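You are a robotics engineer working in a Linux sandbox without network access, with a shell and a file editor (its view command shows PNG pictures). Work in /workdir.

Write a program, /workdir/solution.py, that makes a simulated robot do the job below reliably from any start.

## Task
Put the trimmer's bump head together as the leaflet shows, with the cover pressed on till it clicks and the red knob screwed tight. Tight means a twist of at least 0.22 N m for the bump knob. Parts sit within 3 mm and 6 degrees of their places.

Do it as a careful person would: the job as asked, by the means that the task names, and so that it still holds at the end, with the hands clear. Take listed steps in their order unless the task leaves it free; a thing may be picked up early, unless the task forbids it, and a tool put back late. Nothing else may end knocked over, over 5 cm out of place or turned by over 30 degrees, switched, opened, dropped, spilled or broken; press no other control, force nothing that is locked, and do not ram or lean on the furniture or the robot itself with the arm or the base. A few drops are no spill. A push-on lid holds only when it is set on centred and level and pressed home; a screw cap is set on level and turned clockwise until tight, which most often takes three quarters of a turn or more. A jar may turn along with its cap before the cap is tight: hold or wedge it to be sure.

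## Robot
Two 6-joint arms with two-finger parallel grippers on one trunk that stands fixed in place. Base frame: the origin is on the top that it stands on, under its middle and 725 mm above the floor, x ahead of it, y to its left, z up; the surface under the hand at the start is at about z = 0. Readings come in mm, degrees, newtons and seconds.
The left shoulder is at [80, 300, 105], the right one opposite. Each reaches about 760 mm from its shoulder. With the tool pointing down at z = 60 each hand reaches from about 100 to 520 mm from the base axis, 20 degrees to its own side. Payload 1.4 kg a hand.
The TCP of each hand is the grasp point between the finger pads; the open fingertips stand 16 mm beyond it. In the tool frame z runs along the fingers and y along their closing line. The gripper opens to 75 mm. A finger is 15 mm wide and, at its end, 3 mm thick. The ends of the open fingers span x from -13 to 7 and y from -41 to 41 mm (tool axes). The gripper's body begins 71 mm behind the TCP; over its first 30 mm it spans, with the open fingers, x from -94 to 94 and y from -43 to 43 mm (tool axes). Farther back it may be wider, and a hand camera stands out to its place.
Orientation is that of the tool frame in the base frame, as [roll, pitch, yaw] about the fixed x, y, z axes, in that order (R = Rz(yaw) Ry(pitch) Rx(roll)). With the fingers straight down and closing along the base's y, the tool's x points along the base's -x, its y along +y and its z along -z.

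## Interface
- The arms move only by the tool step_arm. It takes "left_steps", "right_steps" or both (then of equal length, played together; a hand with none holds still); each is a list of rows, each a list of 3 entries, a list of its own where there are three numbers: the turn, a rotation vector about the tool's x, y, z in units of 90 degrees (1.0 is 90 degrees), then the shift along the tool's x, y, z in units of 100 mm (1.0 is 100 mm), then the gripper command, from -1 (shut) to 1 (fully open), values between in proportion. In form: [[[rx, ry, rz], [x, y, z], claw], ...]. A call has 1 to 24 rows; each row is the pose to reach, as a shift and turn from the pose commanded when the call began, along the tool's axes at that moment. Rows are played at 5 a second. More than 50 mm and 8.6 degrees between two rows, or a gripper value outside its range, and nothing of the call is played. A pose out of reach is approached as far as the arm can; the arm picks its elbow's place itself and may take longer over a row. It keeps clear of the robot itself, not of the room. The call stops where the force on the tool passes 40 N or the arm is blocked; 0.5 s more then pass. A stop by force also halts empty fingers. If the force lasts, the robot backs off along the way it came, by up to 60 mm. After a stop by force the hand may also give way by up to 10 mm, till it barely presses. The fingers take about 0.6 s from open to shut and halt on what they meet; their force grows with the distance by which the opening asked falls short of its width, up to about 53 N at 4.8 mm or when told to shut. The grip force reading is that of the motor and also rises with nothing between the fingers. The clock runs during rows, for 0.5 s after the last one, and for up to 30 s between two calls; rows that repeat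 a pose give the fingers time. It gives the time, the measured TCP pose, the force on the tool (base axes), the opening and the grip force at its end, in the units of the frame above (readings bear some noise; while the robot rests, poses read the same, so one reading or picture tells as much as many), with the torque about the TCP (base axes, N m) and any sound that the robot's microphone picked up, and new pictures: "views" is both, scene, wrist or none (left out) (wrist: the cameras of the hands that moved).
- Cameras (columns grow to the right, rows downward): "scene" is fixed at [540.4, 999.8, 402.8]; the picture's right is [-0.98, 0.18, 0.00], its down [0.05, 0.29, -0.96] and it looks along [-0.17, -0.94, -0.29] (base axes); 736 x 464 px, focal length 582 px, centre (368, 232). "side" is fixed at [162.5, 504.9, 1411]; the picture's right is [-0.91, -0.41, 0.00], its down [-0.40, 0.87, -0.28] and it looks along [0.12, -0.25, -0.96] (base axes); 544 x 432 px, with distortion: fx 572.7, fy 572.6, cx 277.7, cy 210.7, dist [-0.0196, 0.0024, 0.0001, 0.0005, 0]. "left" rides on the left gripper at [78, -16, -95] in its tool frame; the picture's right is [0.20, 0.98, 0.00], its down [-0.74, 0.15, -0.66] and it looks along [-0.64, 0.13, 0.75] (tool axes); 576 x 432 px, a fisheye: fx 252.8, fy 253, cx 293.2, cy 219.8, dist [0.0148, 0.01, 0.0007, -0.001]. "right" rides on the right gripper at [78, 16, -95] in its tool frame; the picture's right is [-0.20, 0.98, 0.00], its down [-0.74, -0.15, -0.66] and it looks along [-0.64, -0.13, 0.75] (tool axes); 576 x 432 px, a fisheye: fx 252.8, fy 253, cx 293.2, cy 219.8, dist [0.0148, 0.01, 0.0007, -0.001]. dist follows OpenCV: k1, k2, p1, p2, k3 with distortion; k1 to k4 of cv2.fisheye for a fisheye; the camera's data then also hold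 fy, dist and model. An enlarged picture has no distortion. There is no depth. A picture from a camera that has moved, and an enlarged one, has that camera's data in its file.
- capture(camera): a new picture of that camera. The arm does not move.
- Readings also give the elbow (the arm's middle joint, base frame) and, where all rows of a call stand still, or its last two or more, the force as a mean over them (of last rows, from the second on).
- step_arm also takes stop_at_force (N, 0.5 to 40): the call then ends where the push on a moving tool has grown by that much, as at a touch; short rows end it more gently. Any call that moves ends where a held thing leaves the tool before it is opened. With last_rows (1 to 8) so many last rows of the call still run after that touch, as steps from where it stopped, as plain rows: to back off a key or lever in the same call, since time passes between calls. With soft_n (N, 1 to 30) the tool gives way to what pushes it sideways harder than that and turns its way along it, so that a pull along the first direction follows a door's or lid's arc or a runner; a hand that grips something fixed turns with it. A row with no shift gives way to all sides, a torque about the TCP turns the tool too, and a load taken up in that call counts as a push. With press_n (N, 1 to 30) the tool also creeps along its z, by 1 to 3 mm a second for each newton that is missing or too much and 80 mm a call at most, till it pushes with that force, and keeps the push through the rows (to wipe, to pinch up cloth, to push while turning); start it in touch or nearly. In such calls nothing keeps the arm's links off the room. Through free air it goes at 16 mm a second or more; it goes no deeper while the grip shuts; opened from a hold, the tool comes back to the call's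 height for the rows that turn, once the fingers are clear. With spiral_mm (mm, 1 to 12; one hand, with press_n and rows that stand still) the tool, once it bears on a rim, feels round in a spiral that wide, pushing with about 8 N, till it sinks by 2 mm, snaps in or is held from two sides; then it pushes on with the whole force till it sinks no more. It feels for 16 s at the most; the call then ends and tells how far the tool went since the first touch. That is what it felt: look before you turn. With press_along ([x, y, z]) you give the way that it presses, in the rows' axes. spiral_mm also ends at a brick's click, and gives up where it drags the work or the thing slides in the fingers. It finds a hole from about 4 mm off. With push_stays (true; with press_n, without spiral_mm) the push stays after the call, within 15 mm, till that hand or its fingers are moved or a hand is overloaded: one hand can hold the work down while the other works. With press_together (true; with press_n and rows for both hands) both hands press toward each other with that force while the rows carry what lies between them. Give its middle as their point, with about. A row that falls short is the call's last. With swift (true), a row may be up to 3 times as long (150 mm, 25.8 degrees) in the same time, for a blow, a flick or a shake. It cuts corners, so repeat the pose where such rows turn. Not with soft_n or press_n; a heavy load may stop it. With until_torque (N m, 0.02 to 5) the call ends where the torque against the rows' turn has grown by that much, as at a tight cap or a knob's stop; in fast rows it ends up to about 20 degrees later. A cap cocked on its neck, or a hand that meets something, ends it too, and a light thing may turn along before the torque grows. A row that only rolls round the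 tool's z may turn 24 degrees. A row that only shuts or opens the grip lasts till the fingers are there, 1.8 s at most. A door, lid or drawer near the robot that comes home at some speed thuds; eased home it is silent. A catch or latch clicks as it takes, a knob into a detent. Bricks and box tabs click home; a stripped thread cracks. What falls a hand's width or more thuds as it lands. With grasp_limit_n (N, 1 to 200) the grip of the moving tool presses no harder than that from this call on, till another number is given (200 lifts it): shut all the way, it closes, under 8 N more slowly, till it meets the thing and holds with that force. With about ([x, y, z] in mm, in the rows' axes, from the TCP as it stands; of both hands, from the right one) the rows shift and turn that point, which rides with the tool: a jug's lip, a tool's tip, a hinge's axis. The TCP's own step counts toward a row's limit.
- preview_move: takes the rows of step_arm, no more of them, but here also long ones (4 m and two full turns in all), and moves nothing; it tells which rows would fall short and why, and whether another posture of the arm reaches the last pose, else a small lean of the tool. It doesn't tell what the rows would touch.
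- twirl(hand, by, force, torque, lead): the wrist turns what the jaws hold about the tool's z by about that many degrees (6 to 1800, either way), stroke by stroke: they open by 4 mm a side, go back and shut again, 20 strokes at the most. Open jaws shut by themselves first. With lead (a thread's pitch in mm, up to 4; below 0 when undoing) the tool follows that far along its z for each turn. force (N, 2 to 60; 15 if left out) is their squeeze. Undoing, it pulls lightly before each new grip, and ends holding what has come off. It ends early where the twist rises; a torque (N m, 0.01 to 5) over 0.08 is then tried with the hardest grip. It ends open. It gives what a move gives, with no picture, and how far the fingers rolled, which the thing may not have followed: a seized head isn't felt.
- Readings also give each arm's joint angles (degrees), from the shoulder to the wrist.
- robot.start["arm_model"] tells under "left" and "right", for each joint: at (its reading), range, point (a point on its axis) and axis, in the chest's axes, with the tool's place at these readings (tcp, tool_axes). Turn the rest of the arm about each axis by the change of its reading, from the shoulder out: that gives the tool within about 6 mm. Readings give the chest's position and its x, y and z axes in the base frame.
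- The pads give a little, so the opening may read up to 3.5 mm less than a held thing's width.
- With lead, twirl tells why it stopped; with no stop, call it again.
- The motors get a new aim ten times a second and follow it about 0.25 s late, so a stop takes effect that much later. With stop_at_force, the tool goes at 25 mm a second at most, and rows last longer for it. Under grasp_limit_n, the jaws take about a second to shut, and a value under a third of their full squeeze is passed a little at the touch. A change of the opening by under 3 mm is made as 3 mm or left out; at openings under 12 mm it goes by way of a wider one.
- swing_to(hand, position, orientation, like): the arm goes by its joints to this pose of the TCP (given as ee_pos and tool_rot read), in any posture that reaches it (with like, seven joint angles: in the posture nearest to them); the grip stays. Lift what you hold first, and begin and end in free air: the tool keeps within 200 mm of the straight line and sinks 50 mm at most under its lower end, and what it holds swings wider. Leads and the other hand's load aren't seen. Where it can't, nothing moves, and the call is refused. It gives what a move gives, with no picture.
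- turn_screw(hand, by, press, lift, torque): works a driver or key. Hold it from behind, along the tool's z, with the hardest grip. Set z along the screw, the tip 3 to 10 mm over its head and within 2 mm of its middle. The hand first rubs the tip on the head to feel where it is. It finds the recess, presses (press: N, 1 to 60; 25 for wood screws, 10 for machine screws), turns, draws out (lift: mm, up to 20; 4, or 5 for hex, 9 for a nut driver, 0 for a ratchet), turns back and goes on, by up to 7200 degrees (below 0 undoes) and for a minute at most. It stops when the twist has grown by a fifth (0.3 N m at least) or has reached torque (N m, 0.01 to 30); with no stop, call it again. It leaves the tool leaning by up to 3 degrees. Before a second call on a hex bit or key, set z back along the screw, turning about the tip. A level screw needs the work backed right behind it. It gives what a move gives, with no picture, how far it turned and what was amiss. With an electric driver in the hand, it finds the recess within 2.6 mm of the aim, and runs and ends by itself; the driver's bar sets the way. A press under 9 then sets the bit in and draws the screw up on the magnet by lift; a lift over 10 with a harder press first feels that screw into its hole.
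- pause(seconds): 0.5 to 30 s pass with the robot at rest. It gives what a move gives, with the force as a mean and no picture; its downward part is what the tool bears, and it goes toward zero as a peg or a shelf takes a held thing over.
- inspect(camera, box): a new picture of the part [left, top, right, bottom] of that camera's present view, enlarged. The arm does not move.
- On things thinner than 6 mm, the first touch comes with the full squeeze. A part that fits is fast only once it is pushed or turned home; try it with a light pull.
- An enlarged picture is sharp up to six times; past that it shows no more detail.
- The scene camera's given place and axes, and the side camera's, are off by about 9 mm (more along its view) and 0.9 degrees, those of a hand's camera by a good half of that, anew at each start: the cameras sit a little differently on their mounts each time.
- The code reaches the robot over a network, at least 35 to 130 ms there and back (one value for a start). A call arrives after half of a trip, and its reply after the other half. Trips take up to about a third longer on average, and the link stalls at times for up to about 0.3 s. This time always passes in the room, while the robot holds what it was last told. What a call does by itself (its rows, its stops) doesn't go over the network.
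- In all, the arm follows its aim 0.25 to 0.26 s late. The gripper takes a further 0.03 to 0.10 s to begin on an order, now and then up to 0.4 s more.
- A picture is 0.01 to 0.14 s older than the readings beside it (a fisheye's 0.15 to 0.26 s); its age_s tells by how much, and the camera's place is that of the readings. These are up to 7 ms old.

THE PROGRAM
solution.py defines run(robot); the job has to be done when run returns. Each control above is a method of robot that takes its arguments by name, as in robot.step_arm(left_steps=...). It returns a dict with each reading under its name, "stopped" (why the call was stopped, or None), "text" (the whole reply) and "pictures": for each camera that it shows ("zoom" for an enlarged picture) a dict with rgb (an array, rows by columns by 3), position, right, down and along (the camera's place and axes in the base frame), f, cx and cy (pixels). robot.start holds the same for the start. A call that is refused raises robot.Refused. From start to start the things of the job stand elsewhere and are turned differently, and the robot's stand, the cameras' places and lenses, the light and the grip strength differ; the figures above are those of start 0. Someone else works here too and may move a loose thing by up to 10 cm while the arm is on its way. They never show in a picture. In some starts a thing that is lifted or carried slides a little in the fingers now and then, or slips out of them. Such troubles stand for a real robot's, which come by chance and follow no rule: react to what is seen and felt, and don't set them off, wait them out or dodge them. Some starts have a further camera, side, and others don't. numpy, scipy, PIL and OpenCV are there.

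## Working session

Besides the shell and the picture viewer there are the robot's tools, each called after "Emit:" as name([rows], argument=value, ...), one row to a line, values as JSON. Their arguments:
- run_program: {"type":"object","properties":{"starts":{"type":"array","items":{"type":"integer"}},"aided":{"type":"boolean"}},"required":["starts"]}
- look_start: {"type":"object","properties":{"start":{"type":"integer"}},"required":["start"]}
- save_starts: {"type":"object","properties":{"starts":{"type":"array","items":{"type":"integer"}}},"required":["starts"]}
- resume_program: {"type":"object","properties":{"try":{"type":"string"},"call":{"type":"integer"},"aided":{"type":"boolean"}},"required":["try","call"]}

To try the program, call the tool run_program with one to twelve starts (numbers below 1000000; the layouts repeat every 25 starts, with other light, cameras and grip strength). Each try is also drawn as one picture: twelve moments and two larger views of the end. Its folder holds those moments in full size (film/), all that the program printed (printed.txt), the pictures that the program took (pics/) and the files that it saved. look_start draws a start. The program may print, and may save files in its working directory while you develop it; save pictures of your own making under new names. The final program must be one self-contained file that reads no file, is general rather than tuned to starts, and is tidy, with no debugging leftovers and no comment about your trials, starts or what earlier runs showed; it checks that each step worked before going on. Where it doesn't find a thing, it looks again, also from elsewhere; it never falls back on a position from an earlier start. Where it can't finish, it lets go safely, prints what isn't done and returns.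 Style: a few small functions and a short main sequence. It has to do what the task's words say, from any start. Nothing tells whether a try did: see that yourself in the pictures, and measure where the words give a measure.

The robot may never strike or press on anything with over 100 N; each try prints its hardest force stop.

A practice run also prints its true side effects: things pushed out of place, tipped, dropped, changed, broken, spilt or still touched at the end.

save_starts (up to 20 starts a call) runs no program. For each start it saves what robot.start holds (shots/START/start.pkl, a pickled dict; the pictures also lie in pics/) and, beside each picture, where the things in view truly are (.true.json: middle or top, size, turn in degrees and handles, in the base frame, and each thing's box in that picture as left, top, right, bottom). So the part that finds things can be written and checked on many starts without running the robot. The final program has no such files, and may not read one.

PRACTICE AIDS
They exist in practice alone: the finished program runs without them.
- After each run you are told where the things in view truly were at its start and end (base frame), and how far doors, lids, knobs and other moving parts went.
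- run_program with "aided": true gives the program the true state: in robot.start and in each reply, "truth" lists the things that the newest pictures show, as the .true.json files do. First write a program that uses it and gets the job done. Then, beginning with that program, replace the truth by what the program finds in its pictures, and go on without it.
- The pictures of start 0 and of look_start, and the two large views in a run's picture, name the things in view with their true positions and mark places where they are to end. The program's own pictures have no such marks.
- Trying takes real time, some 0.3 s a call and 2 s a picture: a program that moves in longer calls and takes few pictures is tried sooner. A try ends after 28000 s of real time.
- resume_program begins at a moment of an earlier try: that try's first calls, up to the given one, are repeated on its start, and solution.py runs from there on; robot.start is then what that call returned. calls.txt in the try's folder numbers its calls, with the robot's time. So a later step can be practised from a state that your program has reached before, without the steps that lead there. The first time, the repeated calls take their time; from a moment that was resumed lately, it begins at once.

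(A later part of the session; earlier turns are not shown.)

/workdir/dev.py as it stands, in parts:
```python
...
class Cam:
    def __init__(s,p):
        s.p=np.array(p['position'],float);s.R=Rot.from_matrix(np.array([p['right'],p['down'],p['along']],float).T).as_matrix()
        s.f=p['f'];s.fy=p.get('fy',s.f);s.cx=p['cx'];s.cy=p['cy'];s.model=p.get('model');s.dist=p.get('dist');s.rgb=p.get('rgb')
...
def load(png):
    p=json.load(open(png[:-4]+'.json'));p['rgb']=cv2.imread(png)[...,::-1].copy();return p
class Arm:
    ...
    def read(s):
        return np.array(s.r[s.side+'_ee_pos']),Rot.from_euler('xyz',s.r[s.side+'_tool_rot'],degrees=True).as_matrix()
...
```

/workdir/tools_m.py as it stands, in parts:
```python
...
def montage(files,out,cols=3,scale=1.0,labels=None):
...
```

View /workdir/tmp/m1.png

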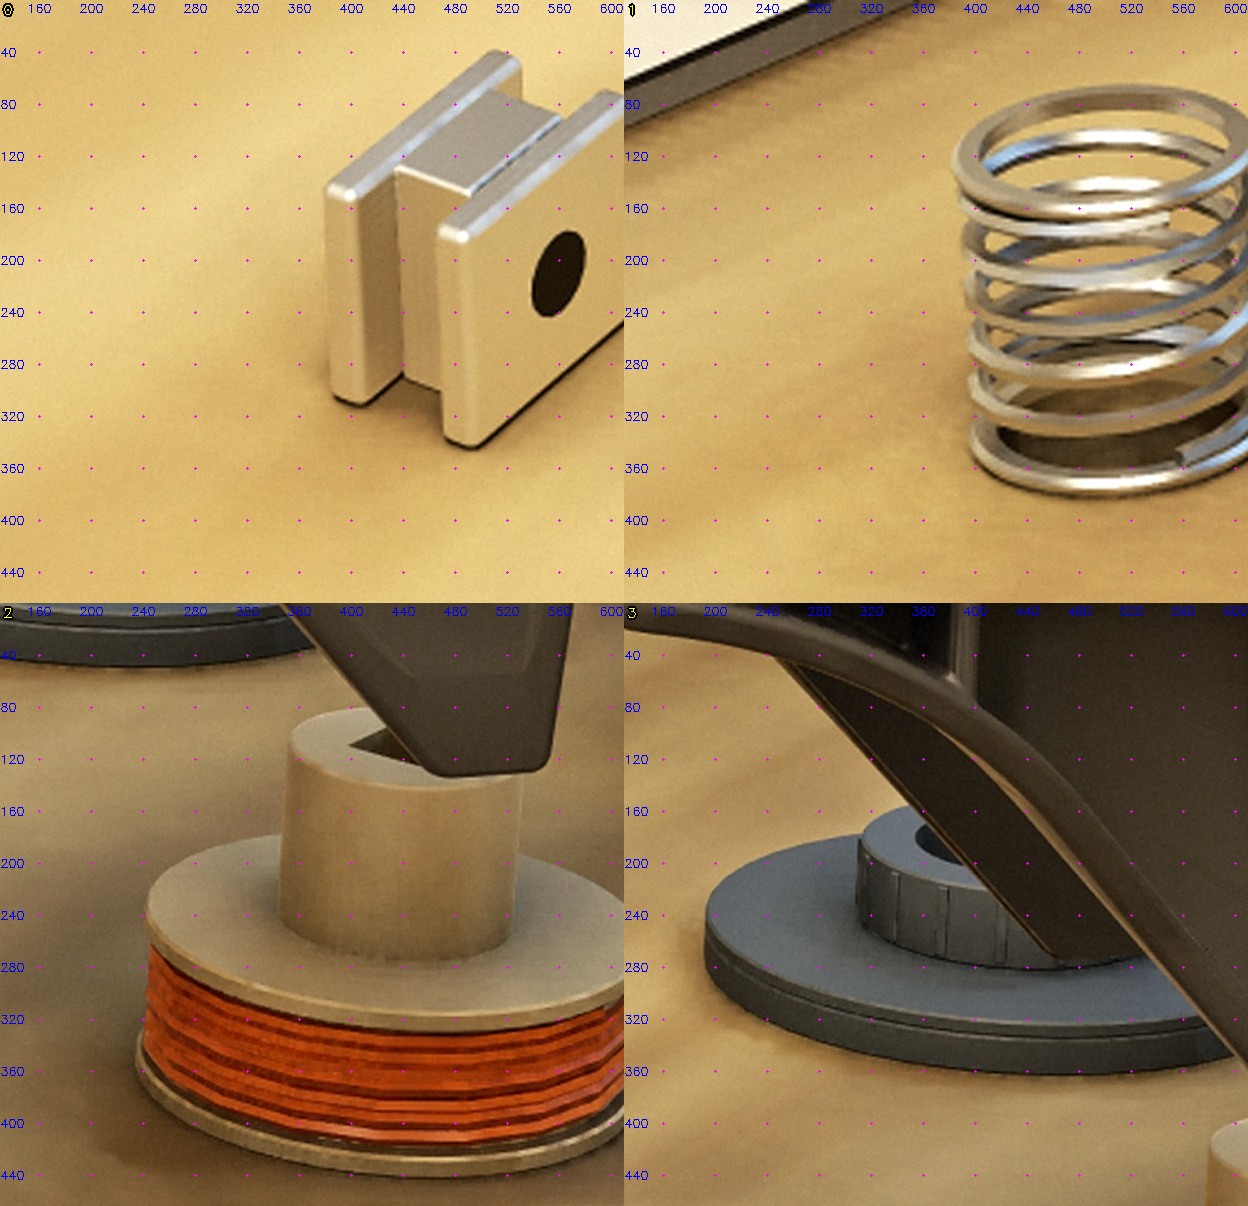

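```bash
cd /workdir; cat > vis.py <<'E'
import cv2
import numpy as np
from scipy.spatial.transform import Rotation

# ---------------------------------------------------------------- geometry

def turn(vector):
    return Rotation.from_rotvec(vector).as_matrix()

def rotvec(matrix):
    return Rotation.from_matrix(matrix[:3, :3]).as_rotvec()

def frame(place=(0, 0, 0), axes=np.eye(3)):
    pose = np.eye(4)
    pose[:3, :3], pose[:3, 3] = axes, place
    return pose

def upright(x, y, z, yaw):
    return frame((x, y, z), turn((0, 0, yaw)))

def inv(pose):
    return frame(-pose[:3, :3].T @ pose[:3, 3], pose[:3, :3].T)

def carry(pose, points):
    return np.asarray(points, float) @ pose[:3, :3].T + pose[:3, 3]

def nudged(pose, delta):
    """The pose shifted and turned about its own origin, along the base axes."""
    return frame(pose[:3, 3] + delta[:3], turn(delta[3:]) @ pose[:3, :3])

def gap(start, goal):
    return np.r_[goal[:3, 3] - start[:3, 3], rotvec(goal[:3, :3] @ start[:3, :3].T)]

def yaw_of(pose):
    return np.arctan2(pose[1, 0], pose[0, 0])

def wrap(angle, period=2 * np.pi):
    return (angle + period / 2) % period - period / 2

# ---------------------------------------------------------------- shapes

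def line(a, b, n=8):
    a, b = np.array(a, float), np.array(b, float)
    points = a + np.outer((np.arange(n) + 1) / (n + 1), b - a)
    return np.c_[points, np.tile((b - a) / np.linalg.norm(b - a), (n, 1))]

def ring(radius, z, n=48, x=0.0, y=0.0):
    angle = (np.arange(n) + 0.5) * 2 * np.pi / n
    c, s = np.cos(angle), np.sin(angle)
    return np.c_[x + radius * c, y + radius * s, np.full(n, z), -s, c, np.zeros(n)]

def quartered(*edges):
    """The edges and their mirror images in x and in y."""
    edges = np.vstack(edges)
    return np.vstack([edges * (sx, sy, 1, sx, sy, 1) for sx in (1, -1) for sy in (1, -1)])

def in_tube(p, inner, outer, low, high):
    r = np.hypot(p[..., 0], p[..., 1])
    return (r >= inner) & (r < outer) & (p[..., 2] > low) & (p[..., 2] < high)

def in_box(p, half_x, half_y, low, high):
    return (abs(p[..., 0]) < half_x) & (abs(p[..., 1]) < half_y) & (p[..., 2] > low) & (p[..., 2] < high)

class Shape:
    def __init__(self, edges, barrels, inside):
        self.edges, self.barrels, self.inside = np.vstack(edges), barrels, inside

    def outline(self, eye):
        """Points and directions of all edges, with the flanks of round parts as seen from eye."""
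        parts = [self.edges]
        bearing, reach = np.arctan2(eye[1], eye[0]), np.hypot(eye[0], eye[1])
        for radius, low, high, n in self.barrels:
            for sign in (1, -1):
                angle = bearing + sign * np.arccos(min(1, radius / reach))
                x, y = radius * np.cos(angle), radius * np.sin(angle)
                parts.append(line((x, y, low), (x, y, high), n))
        return np.vstack(parts)

class Picture:
    def __init__(self, data, pose=None):
        self.rgb = data["rgb"]
        self.focal = np.array([data["f"], data.get("fy", data["f"])])
        self.centre = np.array([data["cx"], data["cy"]]) - 0.5
        self.model, self.dist = data.get("model"), data.get("dist")
        axes = Rotation.from_matrix(np.array([data["right"], data["down"], data["along"]]).T).as_matrix()
        self.pose = frame(data["position"], axes) if pose is None else pose
        self.size = np.array(self.rgb.shape[1::-1])
        self._slopes = {}

    def project(self, points):
        c = (np.asarray(points, float) - self.pose[:3, 3]) @ self.pose[:3, :3]
        r = np.hypot(c[..., 0], c[..., 1]) + 1e-9
        if self.model == "fisheye":
            angle = np.arctan2(r, c[..., 2])
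            bent = angle * np.polyval([*self.dist[::-1], 1], np.minimum(angle, 1.5) ** 2)
        else:
            bent = r / np.maximum(c[..., 2], 1e-3)
            if self.model:
                bent = bent * np.polyval([self.dist[1], self.dist[0], 1], np.minimum(bent, 1.5) ** 2)
        return c[..., :2] * (bent / r)[..., None] * self.focal + self.centre

    def covers(self, pixels, margin=3):
        inside = np.all((pixels >= margin) & (pixels < self.size - 1 - margin), axis=-1)
        if self.model == "fisheye":
            inside &= np.linalg.norm((pixels - self.centre) / self.focal, axis=-1) < 1.1
        return inside

    def scale(self, point):
        """Pixels per mm at this point."""
        pixels = self.project(point + np.vstack([np.zeros(3), self.pose[:3, :2].T]))
        return np.sqrt(np.prod(np.linalg.norm(pixels[1:] - pixels[0], axis=1)))

    def slopes(self, blur):
        """The colour gradient, relative to the brightness nearby."""
        blur = round(max(blur, 0.7) * 4) / 4
        if blur not in self._slopes:
            smooth = cv2.GaussianBlur(np.log(self.rgb.astype(np.float32) + 25), (0, 0), blur)
            self._slopes[blur] = [cv2.Sobel(smooth, cv2.CV_32F, *d, scale=blur / 8) for d in ((1, 0), (0, 1))]
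        return self._slopes[blur]

def sample(image, pixels):
    pixels = np.asarray(pixels, np.float32)
    return cv2.remap(image, pixels[..., 0], pixels[..., 1], cv2.INTER_LINEAR, borderMode=cv2.BORDER_REPLICATE)

RAY_STEPS = np.r_[np.arange(0.6, 12, 0.8), np.arange(12, 130, 2.0)]

def hidden(points, eye, solids):
    """Which points lie behind one of the solids, each a (shape, pose)."""
    towards = eye - points
    rays = points[:, None] + RAY_STEPS[:, None] * (towards / np.linalg.norm(towards, axis=1)[:, None])[:, None]
    result = np.zeros(len(points), bool)
    for shape, pose in solids:
        result |= shape.inside(carry(inv(pose), rays)).any(axis=1)
    return result

def visible_edges(picture, shape, pose, others=()):
    """The shape's edge samples (own frame) that the picture should show."""
    eye = picture.pose[:3, 3]
    edges = shape.outline(carry(inv(pose), eye))
    points = carry(pose, edges[:, :3])
    keep = picture.covers(picture.project(points))
    keep[keep] = ~hidden(points[keep], eye, [(shape, pose), *others])
    return edges[keep], keep

def drawn(picture, edges, pose):
    """Pixels and unit normals of edge samples."""
    pixels = picture.project(carry(pose, edges[:, :3]))
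    along = picture.project(carry(pose, edges[:, :3] + 0.1 * edges[:, 3:])) - pixels
    along /= np.linalg.norm(along, axis=1)[:, None] + 1e-9
    return pixels, along[:, ::-1] * (1, -1)

def edge_strength(gx, gy, normals):
    """0 to 1: how clearly an edge with this normal runs through a place."""
    across = np.linalg.norm(gx * normals[..., :1] + gy * normals[..., 1:], axis=-1)
    along = np.linalg.norm(gy * normals[..., :1] - gx * normals[..., 1:], axis=-1)
    net = np.maximum(across - 1.5 * along, 0)
    return net / (net + 0.05)

def nearest_edges(picture, pixels, normals, reach):
    """For each sample the offset along its normal to the likeliest edge, and that edge's strength."""
    steps = np.linspace(-2 * reach, 2 * reach, 2 * int(min(4 * reach, 20)) + 1)
    path = pixels[:, None] + steps[:, None] * normals[:, None]
    tangent = normals[:, None, ::-1] * (1, -1)
    gx, gy = (sum(sample(g, path + k * tangent) for k in (-1.5, 0, 1.5)) / 3 for g in picture.slopes(min(reach / 3, 2.5)))
    strength = edge_strength(gx, gy, normals[:, None])
    left, mid, right = strength[:, :-2], strength[:, 1:-1], strength[:, 2:]
    merit = mid * ((mid >= left) & (mid > right)) * np.exp(-0.5 * (steps[1:-1] / reach) ** 2)
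    pick = np.arange(len(pixels)), merit.argmax(axis=1)
    fraction = 0.5 * (right - left)[pick] / np.maximum((2 * mid - left - right)[pick], 1e-9)
    offsets = steps[1:-1][pick[1]] + np.clip(fraction, -0.5, 0.5) * (steps[1] - steps[0])
    return offsets, mid[pick] * (merit[pick] > 0)

def refine(picture, shape, pose, spread, others=(), reaches=(2.0, 1.2, 0.7, 0.4, 0.25), prior=None):
    """Pulls the shape's edges onto the picture's. spread: how far the pose is trusted (mm, radians).

    Returns the pose, a score from 0 to 1 and the information matrix that the picture gave."""
    prior = pose if prior is None else prior
    stiffness = np.diag(1 / np.square(spread)) if np.ndim(spread) == 1 else spread
    score, information = 0.0, np.zeros((6, 6))
    for reach in reaches:
        edges, _ = visible_edges(picture, shape, pose, others)
        if len(edges) < 15:
            return pose, 0.0, information
        scale = picture.scale(carry(pose, edges[:, :3].mean(axis=0)))
        reach = max(reach * scale, 1.0)
        for _ in range(3):
            pixels, normals = drawn(picture, edges, pose)
            offsets, strength = nearest_edges(picture, pixels, normals, reach)
            slopes = np.array([((picture.project(carry(nudged(pose, d), edges[:, :3])) - pixels) * normals).sum(1) * 1e3
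                               for d in np.eye(6) * 1e-3]).T
            step, noise = np.zeros(6), max(reach, 0.3 * scale)
            for _ in range(4):
                agreement = strength / (1 + ((offsets - slopes @ step) / (0.7 * reach)) ** 2) ** 2
                information = slopes.T @ (slopes * agreement[:, None]) / noise ** 2
                pull = slopes.T @ (agreement * offsets) / noise ** 2 + stiffness @ gap(pose, prior)
                step = np.linalg.solve(information + stiffness, pull)
            pose, score = nudged(pose, step), agreement.mean()
    return pose, score, information

def search(picture, shape, poses, span, others=(), grain=0.8, count=1):
    """Slides the outline of each pose over the picture by up to span mm; the best (score, pose) pairs."""
    middle = carry(poses[0], shape.edges[:, :3].mean(axis=0))
    scale = picture.scale(middle)
    stride = max(1, int(round(grain * scale)))
    gx, gy = (g[::stride, ::stride] for g in picture.slopes(0.6 * stride))
    pad = int(span * scale / stride) + 1
    layers = []
    for angle in np.arange(12) * np.pi / 12:
        layer = edge_strength(gx, gy, np.array([np.cos(angle), np.sin(angle)], np.float32))
        layers.append(np.pad(cv2.GaussianBlur(layer, (0, 0), 0.7), pad))
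    found = []
    for pose in poses:
        edges, _ = visible_edges(picture, shape, pose, others)
        pixels, normals = drawn(picture, edges, pose)
        kinds = np.round(np.arctan2(normals[:, 1], normals[:, 0]) * 12 / np.pi).astype(int) % 12
        total = np.zeros((2 * pad + 1, 2 * pad + 1), np.float32)
        for (u, v), kind in zip((pixels / stride + 0.5).astype(int).clip(0, np.array(gx.shape[1::-1]) - 1), kinds):
            total += layers[kind][v:v + 2 * pad + 1, u:u + 2 * pad + 1]
        shift = (np.array(np.unravel_index(total.argmax(), total.shape)[::-1]) - pad) * stride
        found.append((total.max() / max(len(edges), 30), pose, shift))
    found.sort(key=lambda entry: -entry[0])
    return [(score, pose, shift) for score, pose, shift in found[:count]]
E
cat > mdl.py <<'E'
from vis import *
HD=dict(px=75,py=65,pz=14,sx=64,sy=54,sz=15.5,sr=4,ro=44,ri=40,rim=81,slotz=65,sw=6,bot=45,floor=49,sq=5.2,sqlo=69,sqhi=93,col=7.8,stud=4,top=117,tr=3.2,sq2=4.2,sqtop=95)
def housing(d=HD):
    globals().update(d)
    xo,xi=np.sqrt(ro**2-sw**2),np.sqrt(ri**2-sw**2)
    def cut(e): return e[abs(e[:,1])>7.5]
    E=[cut(ring(ro,rim,96)),cut(ring(ri,rim,96)),ring(ro,bot,48),ring(tr,top,12),
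       quartered(line((xo,sw,slotz),(xo,sw,rim),6),line((xi,sw,slotz),(xi,sw,rim),6),line((xi,sw,rim),(xo,sw,rim),3),line((xo,sw,slotz),(ro,0,slotz),2),line((xi,sw,slotz),(ri,0,slotz),2),
         line((px,0,pz),(px,py,pz),8),line((0,py,pz),(px,py,pz),8),ring(sr,sz,8,sx,sy),line((px,0,0),(px,py,0),4),line((0,py,0),(px,py,0),4),
         line((sq,sq,sqlo),(sq,sq,sqhi),8),line((sq,0,sqhi),(sq,sq,sqhi),2),line((0,sq,sqhi),(sq,sq,sqhi),2))]
    def inside(p):
        return (in_tube(p,ri+.1,ro-.1,bot,rim)&~in_box(p,50,sw+.1,slotz,99)|in_tube(p,0,ro-.1,bot,floor)|in_box(p,px,py,0,pz)|in_tube(p,0,col,0,sqlo)|in_box(p,sq,sq,0,sqhi)|in_tube(p,0,stud-.1,0,top-.5))
    return Shape(E,[(ro,bot,rim,8),(stud,96,115,6)],inside)
def show(pic,shape,pose,others=(),scale=1,img=None,col=(0,255,0)):
    im=cv2.resize(np.ascontiguousarray(pic.rgb[...,::-1]),None,fx=scale,fy=scale,interpolation=cv2.INTER_CUBIC) if img is None else img
    e,_=visible_edges(pic,shape,pose,others)
    if len(e):
      px_,n=drawn(pic,e,pose)
      for p,nn in zip(px_,n):
        t=np.array([-nn[1],nn[0]])*1.5;c=(p+.5)*scale-.5
        cv2.line(im,tuple(((c-t)*16).astype(int)),tuple(((c+t)*16).astype(int)),col,1,cv2.LINE_AA,4)
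    return im
def slid(pic,shape,pose,shift):
    mid=carry(pose,shape.edges[:,:3].mean(0));goal=pic.project(mid)+shift;p=mid.copy()
    for _ in range(5):
        a=pic.project(p);J=np.array([pic.project(p+d)-a for d in np.eye(3)[:2]]).T
        p[:2]+=np.linalg.solve(J,goal-a)
    return nudged(pose,np.r_[p-mid,0,0,0])
def fitdims(build,dims,items,free,spread,iters=4,reach=0.5):
    from scipy.optimize import least_squares
    dims=dict(dims)
    for it in range(iters):
        sh=build(dims);obs=[]
        for k,(pic,pose,oth) in enumerate(items):
            pose,sc,_=refine(pic,sh,pose,spread,oth,reaches=(reach*2,reach,reach));items[k]=(pic,pose,oth)
            e,keep=visible_edges(pic,sh,pose,oth);px_,n=drawn(pic,e,pose);s=pic.scale(carry(pose,e[:,:3].mean(0)))
            o,st=nearest_edges(pic,px_,n,max(1,reach*s));obs.append((keep,px_+o[:,None]*n,n,st,s))
        def res(x):
            d=dict(dims);d.update(zip(free,x[:len(free)]));sh=build(d);r=[(x[:len(free)]-[dims[k] for k in free])*0.03]
            for k,((pic,pose,oth),(keep,tp,n,st,s)) in enumerate(zip(items,obs)):
                dl=x[len(free)+6*k:][:6];P=nudged(pose,dl);e=sh.outline(carry(inv(P),pic.pose[:3,3]))[keep]
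                r+=[((pic.project(carry(P,e[:,:3]))-tp)*n).sum(1)*st/max(s**.5*2,1),dl/spread*0.1]
            return np.concatenate(r)
        x=least_squares(res,np.r_[[dims[k] for k in free],np.zeros(6*len(items))],loss='cauchy',f_scale=0.12,x_scale=np.r_[np.ones(len(free)),np.tile([1,1,1,.01,.01,.01],len(items))],max_nfev=15).x
        dims.update(zip(free,x[:len(free)]))
        for k,(pic,pose,oth) in enumerate(items): items[k]=(pic,nudged(pose,x[len(free)+6*k:][:6]),oth)
    print({k:round(float(v),2) for k,v in dims.items()})
    return dims
E
cat > t1.py <<'E'
from mdl import *
import pickle,dev,tools_m as t,time
np.set_printoptions(precision=2,suppress=True)
L=pickle.load(open('runs/007_start0/log.pkl','rb'))
pics=[Picture(L[i]['pic']) for i in (0,14,15,16,17,18)]+[Picture(dev.load(f)) for f in ('runs/006_start0/pics/088_zoom.png','runs/006_start0/pics/084_zoom.png','runs/006_start0/pics/086_zoom.png','runs/003_start0/pics/013_zoom.png')]
sh=housing();items=[];sp=np.array([20,20,20,.1,.1,.1])
for p in pics:
    t0=time.time()
    P=upright(375,145,0,np.radians(45))
    s,P,shift=search(p,sh,[nudged(P,np.array([0,0,z,0,0,a])) for z in(-10,0,10) for a in (-.07,0,.07)],45,grain=1.5)[0];P=slid(p,sh,P,shift)
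    P,sc,_=refine(p,sh,P,sp,reaches=(4,3,2,1.2,.7,.4));items.append((p,P,()));print(s,sc,P[:3,3],np.degrees(rotvec(P)),time.time()-t0)
d=fitdims(housing,HD,items,[k for k in HD if k not in('px','floor','sqlo','col','sq2','sqtop')],sp,reach=0.8)
d=fitdims(housing,d,items,[k for k in HD if k not in('px','floor','sqlo','col','sq2','sqtop')],sp,reach=0.35)
sh=housing(d)
for p,P,_ in items: print(P[:3,3],np.degrees(rotvec(P)))
t.montage([show(p,sh,P) for p,P,_ in items[1:7]],'tmp/m1.png',3)
E
python3 t1.py
```

```text
0.5018702 0.44742843510145663 [357.68 133.58 -10.11] [ 0.22 -0.02 44.65] 0.30407094955444336
0.43804336 0.505430578569291 [365.09 162.51   2.28] [ 0.12  3.44 42.89] 0.320483922958374
0.422149 0.3264499169777966 [368.36 164.62   1.43] [-1.24  2.05 42.4 ] 0.35414767265319824
0.39311782 0.46001301703028696 [366.77 162.28   2.98] [-0.6   3.58 43.61] 0.31162428855895996
0.41110343 0.4867238181078373 [368.64 165.72   0.09] [ 0.87  3.27 43.27] 0.3103199005126953
0.40718302 0.42735300852425234 [366.12 163.66   2.25] [ 0.25  3.69 43.62] 0.3584303855895996
0.53484106 0.38708076597132896 [357.91 134.78  -9.67] [ 0.28 -0.07 44.75] 0.35775017738342285
0.38732705 0.36402673237683303 [365.12 161.97   1.46] [-0.03  3.44 42.49] 0.33294081687927246
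0.35625696 0.46412642224386735 [366.39 167.12   1.82] [ 0.36  3.15 42.67] 0.3074355125427246
0.4152895 0.397405985455986 [364.59 156.55  11.  ] [-0.96  3.28 43.63] 0.3265666961669922
{'px': 75.0, 'py': 64.42, 'pz': 13.62, 'sx': 63.06, 'sy': 53.21, 'sz': 15.03, 'sr': 4.03, 'ro': 42.97, 'ri': 39.03, 'rim': 80.93, 'slotz': 64.97, 'sw': 5.78, 'bot': 45.0, 'floor': 49.0, 'sq': 5.11, 'sqlo': 69.0, 'sqhi': 93.8, 'col': 7.8, 'stud': 4.14, 'top': 117.29, 'tr': 2.84, 'sq2': 4.2, 'sqtop': 95.0}
{'px': 75.0, 'py': 64.82, 'pz': 12.66, 'sx': 62.91, 'sy': 52.97, 'sz': 14.81, 'sr': 4.0, 'ro': 42.83, 'ri': 38.9, 'rim': 80.37, 'slotz': 64.45, 'sw': 5.76, 'bot': 44.6, 'floor': 49.0, 'sq': 5.09, 'sqlo': 69.0, 'sqhi': 93.21, 'col': 7.8, 'stud': 4.14, 'top': 116.62, 'tr': 2.83, 'sq2': 4.2, 'sqtop': 95.0}
[362.48 156.47  -0.66] [ 0.2   0.02 44.64]
[363.52 163.62   6.87] [ 0.04  3.28 43.13]
[365.62 165.95   5.77] [ 0.32  3.15 43.01]
[364.99 160.83   7.63] [-0.24  3.53 43.49]
[367.76 167.34   4.46] [ 0.75  3.19 43.41]
[364.12 165.28   6.63] [ 0.14  3.52 43.96]
[362.44 156.42  -0.65] [ 0.2   0.04 44.65]
[363.47 163.66   5.78] [ 0.06  3.08 42.92]
[365.66 167.68   5.96] [ 0.37  2.79 42.76]
[363.67 159.66  14.67] [-1.14  3.1  43.59]
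```

View /workdir/tmp/m1.png

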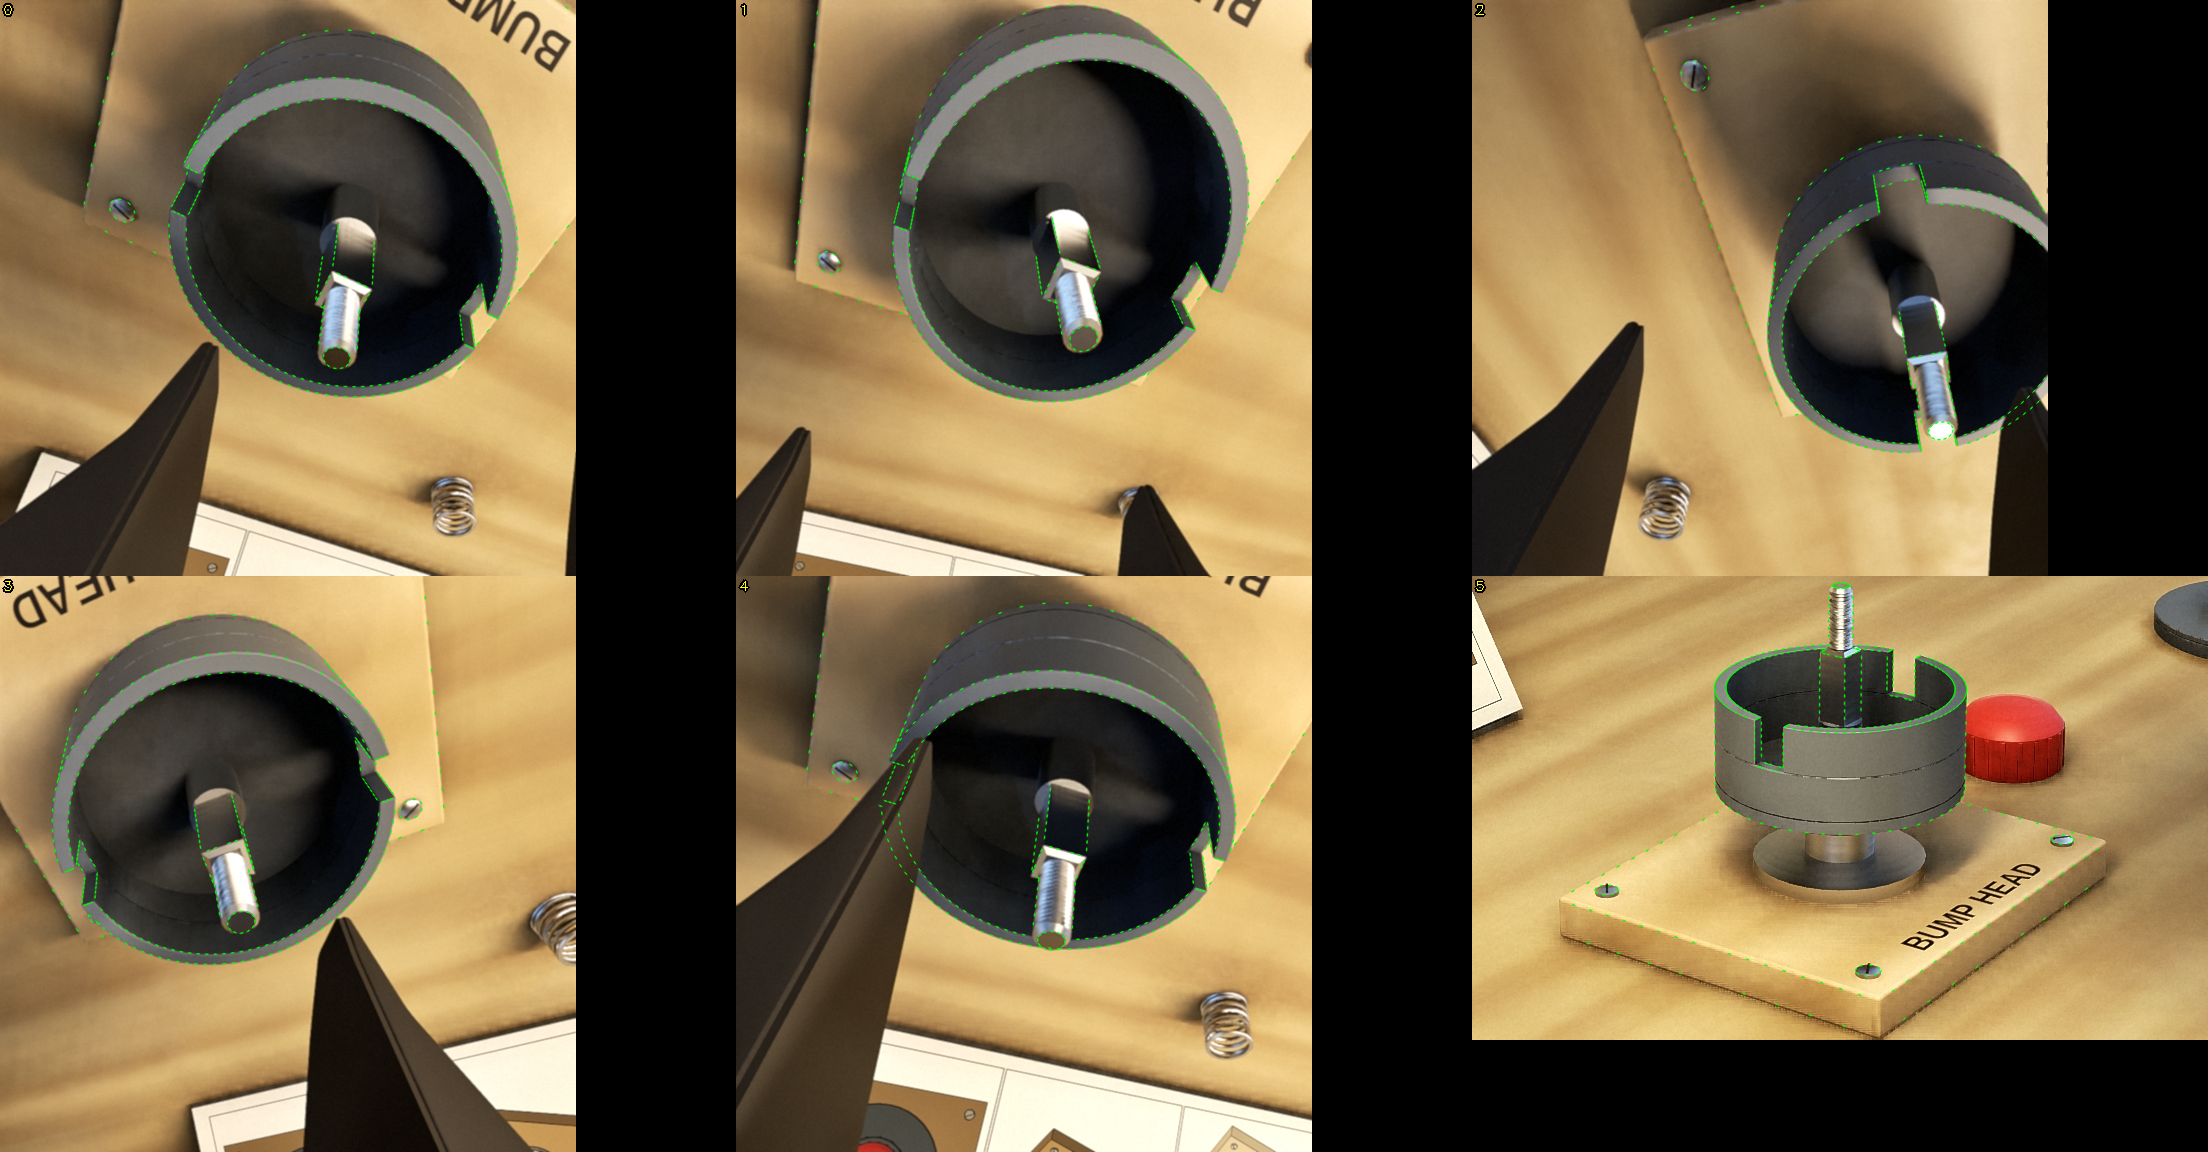

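```bash
cd /workdir; python3 - <<'E'
import re
s=open('mdl.py').read()
s=re.sub(r"HD=dict\(.*\n","HD=dict(px=75,py=65,pz=12.6,sx=63,sy=53,sz=14.6,sr=4,ro=42.9,ri=38.95,rim=80,slotz=64,sw=5.77,bot=44.2,floor=48,sq=5.1,sqlo=69,sqhi=93,col=7.5,stud=4.14,top=116.3,tr=2.85)\n",s)
open('mdl.py','w').write(s)
E
cat > t2.py <<'E'
from mdl import *
import pickle,dev,tools_m as t,time,json
np.set_printoptions(precision=1,suppress=True)
sh=housing();out={};ims=[]
for i in range(25):
    st=pickle.load(open(f'shots/{i}/start.pkl','rb'));best=[]
    T=json.load(open(f'shots/{i}/pics/000_scene.true.json'))['things']
    lf=[x for x in T if x['name']=='leaflet']
    for name in ('scene','side'):
        p=Picture(st['pictures'][name])
        for x in (200,300,400):
            for y in (-200,-100,0,100,200,300):
                P=upright(x,y,0,0)
                if not p.covers(p.project(P[:3,3])): continue
                s,P,shift=search(p,sh,[P],70,grain=1.5)[0];best.append((s,name,slid(p,sh,P,shift),p))
    best.sort(key=lambda b:-b[0]);res=[]
    for s,name,P,p in best[:6]:
        s,P,shift=search(p,sh,[nudged(P,np.array([0,0,0,0,0,a])) for a in np.radians(np.arange(0,180,6))],8,grain=1.5)[0];P=slid(p,sh,P,shift)
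        P,sc,_=refine(p,sh,P,np.array([20,20,.5,.005,.005,.1]),reaches=(3,2,1.5));res.append((sc,name,P,p))
    sc,name,P,p=max(res,key=lambda b:b[0]);c=P[:3,3]
    out[i]=(c[0],c[1],yaw_of(P))
    print(i,name,round(sc,2),c[:2],round(np.degrees(wrap(yaw_of(P),np.pi))),'rL %.0f rR %.0f'%(np.hypot(c[0]-60,c[1]-300),np.hypot(c[0]-60,c[1]+300)),
      lf and (lf[0]['yaw'],carry(inv(upright(*c,np.radians(lf[0]['yaw']))),lf[0]['centre'])[:2]), [int(np.hypot(*(np.array(x['centre'])-c)[:2])) for x in T[:6]])
    u,v=p.project(c+[0,0,40]).astype(int);im=show(p,sh,P,scale=2);ims.append(cv2.getRectSubPix(im,(240,200),(2.*u,2.*v)))
pickle.dump(out,open('tmp/housings.pkl','wb'))
t.montage(ims,'tmp/m1.png',7)
E
python3 t2.py
```

```text
0 side 0.26 [371.5 171.2] 46 rL 337 rR 565 (-137.0, array([-139.2,  313.3])) [294, 214, 191, 219, 357, 155]
1 side 0.27 [412.9 125.7] 45 rL 394 rR 553 (-141.0, array([-123.8,  289. ])) [111, 139, 152, 260, 182, 119]
2 scene 0.4 [240.4 280.9] 90 rL 181 rR 608 [] [179, 146, 223, 124, 231, 114]
3 scene 0.37 [366.7  78.4] 45 rL 378 rR 487 (-130.0, array([  2. , 281.4])) [252, 105, 94, 161, 215, 101]
4 side 0.39 [324.2  58.1] 45 rL 358 rR 445 (-138.0, array([-73.2, 320.4])) [168, 178, 111, 127, 215, 183]
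5 scene 0.34 [417.3 130.6] 45 rL 395 rR 560 (-136.0, array([ 99.5, 292.7])) [146, 207, 92, 176, 284, 174]
6 side 0.38 [348.4  74.3] 90 rL 366 rR 472 (-98.0, array([-59.1, 192.3])) [179, 89, 135, 157, 219, 303]
7 scene 0.32 [224.7 271.4] -89 rL 167 rR 595 (-78.0, array([ 24.6, 262.9])) [113, 174, 82, 250, 431, 264]
8 scene 0.36 [415.4 128.5] 47 rL 395 rR 557 (-137.0, array([-62. , 274.6])) [112, 138, 210, 208, 344, 144]
9 side 0.37 [317.7  92. ] 45 rL 331 rR 469 (-134.0, array([ 11.6, 273. ])) [169, 129, 175, 111, 262, 183]
10 side 0.36 [ 378.3 -105.4] 0 rL 515 rR 373 (-177.0, array([ 15.3, 305.2])) [217, 123, 129, 108, 191, 212]
11 side 0.37 [241.3  83.4] 90 rL 282 rR 424 (-88.0, array([-38.6, 315.2])) [185, 143, 138, 133, 289, 177]
12 scene 0.33 [281.3 136.3] 45 rL 275 rR 489 (-136.0, array([-12.4, 325.1])) [306, 99, 188, 119, 199, 248]
13 side 0.32 [329.7 -51.5] -45 rL 443 rR 367 (-58.0, array([-81.5, 280. ])) [142, 123, 137, 178, 298, 201]
14 scene 0.26 [348.7 168.7] -90 rL 317 rR 550 (-93.0, array([-133.2,  279.7])) [103, 251, 131, 271, 312, 146]
15 scene 0.37 [395.6  92. ] 46 rL 395 rR 516 (-131.0, array([ 20.2, 292.4])) [207, 115, 166, 143, 255, 112]
16 side 0.33 [323.3 -52.9] -45 rL 440 rR 361 (-47.0, array([-22.2, 307.4])) [252, 249, 97, 238, 116, 172]
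17 side 0.31 [387.  165.7] 45 rL 354 rR 569 (-145.0, array([ 75.1, 309.5])) [218, 118, 243, 150, 162, 178]
18 side 0.36 [ 391.4 -109.8] -44 rL 527 rR 382 (-52.0, array([-59.6, 269.4])) [314, 131, 146, 180, 263, 236]
19 side 0.29 [380.2 157.4] 45 rL 351 rR 558 (-138.0, array([-105.4,  290.6])) [157, 201, 113, 237, 380, 141]
20 scene 0.4 [359.3 171. ] 44 rL 326 rR 558 (-121.0, array([-37.3, 296.9])) [177, 136, 107, 237, 330, 206]
21 scene 0.38 [375.6 114.7] 45 rL 366 rR 521 (-143.0, array([-160.3,  298.1])) [121, 175, 65, 181, 350, 136]
22 side 0.38 [375.2  96.6] 0 rL 375 rR 507 (-6.0, array([ 46.3, 283.8])) [103, 363, 184, 289, 168, 194]
23 side 0.35 [348.6  77.9] 90 rL 364 rR 475 (-82.0, array([-66.6, 267.3])) [203, 162, 109, 111, 356, 248]
24 scene 0.3 [382.3 195.3] 46 rL 339 rR 591 (-137.0, array([ -9.4, 320.9])) [93, 140, 194, 111, 201, 175]
```

View /workdir/tmp/m1.png

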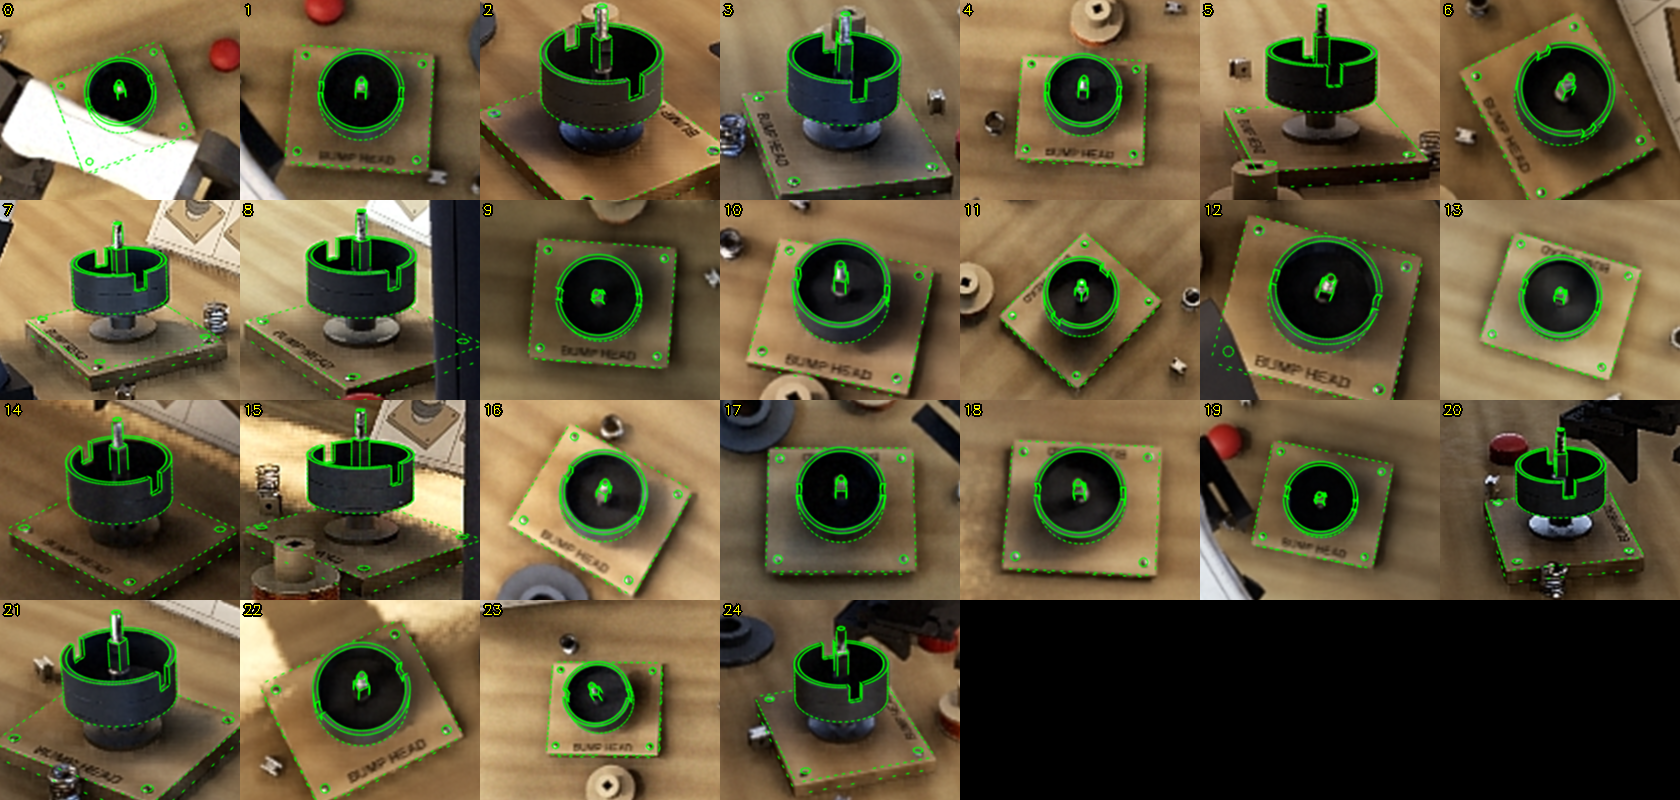

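```bash
cd /workdir; python3 - <<'E'
s=open('vis.py').read()
s=s.replace("return Rotation.from_rotvec(vector).as_matrix()","return cv2.Rodrigues(np.array(vector, float))[0]").replace("return Rotation.from_matrix(matrix[:3, :3]).as_rotvec()","return Rotation.from_matrix(matrix[:3, :3]).as_rotvec()")
open('vis.py','w').write(s)
E
cat > mot.py <<'E'
from vis import *
DOWN = np.diag([-1.0, 1.0, -1.0])
JOINTS = [0, 1, 3, 4, 5, 6]
LEVER = np.array([1, 1, 1, 200, 200, 200])

def pointing(place, heading, tilt=0.0, roll=0.0):
    """A tool pose: fingers down, leaning by tilt toward heading, then rolled about the fingers."""
    return frame(place, turn((0, 0, heading)) @ turn((0, -tilt, 0)) @ turn((0, 0, roll)) @ DOWN)

class Arm:
    def __init__(self, robot, side):
        self.robot, self.side = robot, side
        model, chest = robot.start["arm_model"][side], np.array(robot.start["chest position"])
        self.zero = np.radians(model["at"])[JOINTS]
        self.low, self.high = np.radians(model["range"])[JOINTS].T
        self.points = np.array(model["point"])[JOINTS] + chest
        self.axes = np.array(model["axis"])[JOINTS]
        self.axes /= np.linalg.norm(self.axes, axis=1)[:, None]
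        self.tool = frame(model["tcp"] + chest, Rotation.from_matrix(np.array(model["tool_axes"]).T).as_matrix())
        self.error = np.zeros(6)
        self.opening = 75.0
        self.note(robot.start)
        self.aim = self.joints.copy()
        self.lens = robot.start["pictures"][side]
        self.mount = inv(self.hand()) @ Picture(self.lens).pose

    def chain(self, joints):
        """The tool pose, and the place and direction of each joint."""
        pose, places, axes = np.eye(4), [], []
        for point, axis, angle in zip(self.points, self.axes, joints - self.zero):
            places.append(pose[:3, :3] @ point + pose[:3, 3])
            axes.append(pose[:3, :3] @ axis)
            swing = turn(axis * angle)
            pose = pose @ frame(point - swing @ point, swing)
        return pose @ self.tool, np.array(places), np.array(axes)

    def pose_at(self, joints):
        return self.chain(joints)[0]

    def solve(self, goal, seed, slack=0.3):
        """The joint angles near seed that give this pose, whatever the joints' ends; None if there are none."""
        joints = seed.copy()
        for _ in range(30):
            pose, places, axes = self.chain(joints)
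            miss = gap(pose, goal) * LEVER
            if np.abs(miss).max() < 0.01:
                return joints
            rates = np.c_[np.cross(axes, pose[:3, 3] - places), axes].T * LEVER[:, None]
            step = np.linalg.solve(rates.T @ rates + 4 * np.eye(6), rates.T @ miss)
            joints = joints + step * min(1, 0.5 / np.abs(step).max())
        return None

    def note(self, reply):
        self.reply = reply
        axes = Rotation.from_euler("xyz", reply[self.side + "_tool_rot"], degrees=True).as_matrix()
        self.joints = self.solve(frame(reply[self.side + "_ee_pos"], axes), np.radians(reply[self.side + "_joint angles"])[JOINTS])
        self.width = reply[self.side + "_width"]

    def hand(self):
        return self.pose_at(self.joints + self.error)

    def play(self, path, **options):
        """Commands these joint angles, one to a row."""
        for first in range(0, len(path), 24):
            back, sag = inv(self.pose_at(self.aim)), self.aim - self.joints
            moves = [back @ self.pose_at(joints) for joints in path[first:first + 24]]
            rows = [[list(rotvec(m) / (np.pi / 2)), list(m[:3, 3] / 100), self.opening / 37.5 - 1] for m in moves]
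            self.note(self.robot.step_arm(**{self.side + "_steps": rows}, **options))
            self.aim = path[first:first + 24][-1]
            if self.reply["stopped"] or any("out of reach" in key for key in self.reply):
                print('!!',self.side,self.reply["stopped"],[(k,v) for k,v in self.reply.items() if 'out of reach' in k])
                self.aim = self.joints + sag
                return False
        return True

    def swing(self, joints, pace=30.0):
        goal = joints - self.error
        trace = [self.pose_at(self.aim + (goal - self.aim) * k / 8) for k in range(9)]
        steps = np.array([gap(a, b) for a, b in zip(trace, trace[1:])])
        rows = int(8 * max(np.linalg.norm(steps[:, :3], axis=1).max() / pace, np.linalg.norm(steps[:, 3:], axis=1).max() / 0.12)) + 1
        return self.play([self.aim + (goal - self.aim) * k / rows for k in [*range(1, rows + 1), rows]])

    def polar(self, bearing, reach, z, tilt, roll=0):
        bearing = np.radians(bearing) * (-1 if self.side == "left" else 1)
        place = self.points[0] * (1, 1, 0) + (reach * np.cos(bearing), reach * np.sin(bearing), z)
        return pointing(place, bearing, np.radians(tilt), np.radians(roll) * (-1 if self.side == "left" else 1))

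    def reach(self, pose, margin=2.0):
        offset = pose[:2, 3] - self.points[0, :2]
        bearing = np.arctan2(offset[1], offset[0])
        seed = np.array([bearing * self.axes[0, 2], 0.4, 1.35, 1.2, np.pi / 2, 0])
        seed[5] = -wrap(np.arctan2(-pose[0, 1], pose[1, 1]) - bearing) * -np.sign(self.axes[5, 2])
        joints = self.solve(pose, seed)
        if joints is not None and np.all((joints - self.error > self.low + np.radians(margin)) & (joints - self.error < self.high - np.radians(margin))):
            return joints

    def view(self):
        return Picture(self.lens, self.hand() @ self.mount)

    def picture(self):
        data=self.robot.capture(camera=self.side)["pictures"][self.side]
        return self.keep(data)

    def keep(self,data):
        p=Picture(data, self.hand() @ self.mount)
        LOG.append(dict(side=self.side,data=data,joints=self.joints.copy(),aim=self.aim.copy(),error=self.error.copy(),width=self.width,mount=self.mount.copy(),tag=TAG[0],truth=self.reply.get('truth')))
        return p

    def close_up(self, point, radius):
        view = self.view()
        middle, half = view.project(point), radius * view.scale(point)
        box = np.r_[np.maximum(middle - half, 0), np.minimum(middle + half, view.size)]
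        data = self.robot.inspect(camera=self.side, box=[int(v) for v in box])["pictures"]["zoom"]
        return self.keep(data)
LOG=[];TAG=['']
E
cat > solution.py <<'E'
import sys; sys.path.insert(0,'/workdir')
from mot import *
import pickle,os
def run(robot):
    n=int(os.getcwd().split('start')[-1])
    arms=[Arm(robot,s) for s in ('left','right')]
    H=pickle.load(open('/workdir/tmp/housings.pkl','rb'))[n%25];C=np.array([H[0],H[1],50])
    def go(a,P,tag=None):
        q=a.reach(P)
        if q is None: print('no reach',a.side,P[:3,3].round());return False
        return a.swing(q)
    for a in arms:
        h=a.hand();o=h[:2,3]-a.points[0,:2];b=np.degrees(np.arctan2(o[1],o[0]))*(-1 if a.side=='left' else 1)
        go(a,a.polar(b,np.hypot(*o)-10,max(h[2,3],160),10));go(a,a.polar(b,200,220,20));go(a,a.polar(0,200,220,20))
        TAG[0]='fing'
        for w,r in ((75,60),(30,36),(0,28)):
            a.opening=w;a.play([a.aim]*5);a.close_up(carry(a.hand(),(0,0,-5)),r)
    for a in arms:
        TAG[0]='survey'
        for b,r,z,t,ro in ((10,200,220,20,0),(55,220,230,20,0),(60,150,150,0,0),(85,220,230,20,0),(35,230,270,30,100),(70,230,270,30,100),(20,230,270,30,-100)):
            go(a,a.polar(b,r,z,t,ro));a.picture()
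        TAG[0]='cal';a.opening=75
        o=C[:2]-a.points[0,:2];b=np.degrees(np.arctan2(o[1],o[0]))*(-1 if a.side=='left' else 1);R=np.hypot(*o)
        for db,dr,z,t,ro in ((0,-120,200,20,0),(15,-100,180,15,-50),(-15,-100,180,15,50),(0,-60,160,10,0),(0,-30,170,15,70),(0,-30,170,15,-70),(0,-130,150,0,0),(0,-40,160,25,0),(0,-120,200,20,0)):
            P=a.polar(b+db,float(np.clip(R+dr,130,340)),z,t,ro)
            if go(a,P) and a.view().covers(a.view().project(C),30): a.close_up(C,95)
        go(a,a.polar(0,200,220,20))
    pickle.dump((LOG,robot.start),open('log.pkl','wb'))
E
python3 -c "
from mot import *
import pickle
class R: start=pickle.load(open('shots/0/start.pkl','rb'))
for s in ('left','right'):
    a=Arm(R,s)
    for b,r,z,t,ro in ((10,200,220,20,0),(55,220,230,20,0),(60,150,150,0,0),(85,220,230,20,0),(35,230,270,30,100),(70,230,270,30,100),(20,230,270,30,-100)):
        q=a.reach(a.polar(b,r,z,t,ro),-30);print(np.degrees(q).round())
"
```

```text
[ 10. -20.  98.  81.  90.   0.]
[ 55. -15.  93.  82.  90.   0.]
[ 60. -17. 113.  84.  90.   0.]
[ 85. -15.  93.  82.  90.   0.]
[ 52. -27.  99.  80.  98. -85.]
[ 87. -27.  99.  80.  98. -85.]
[  3. -27.  99.  80.  82.  85.]
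[ 10. -20.  98.  81.  90.  -0.]
[ 55. -15.  93.  82.  90.  -0.]
[ 60. -17. 113.  84.  90.  -0.]
[ 85. -15.  93.  82.  90.  -0.]
[ 52. -27.  99.  80.  98. -85.]
[ 87. -27.  99.  80.  98. -85.]
[  3. -27.  99.  80.  82.  85.]
```

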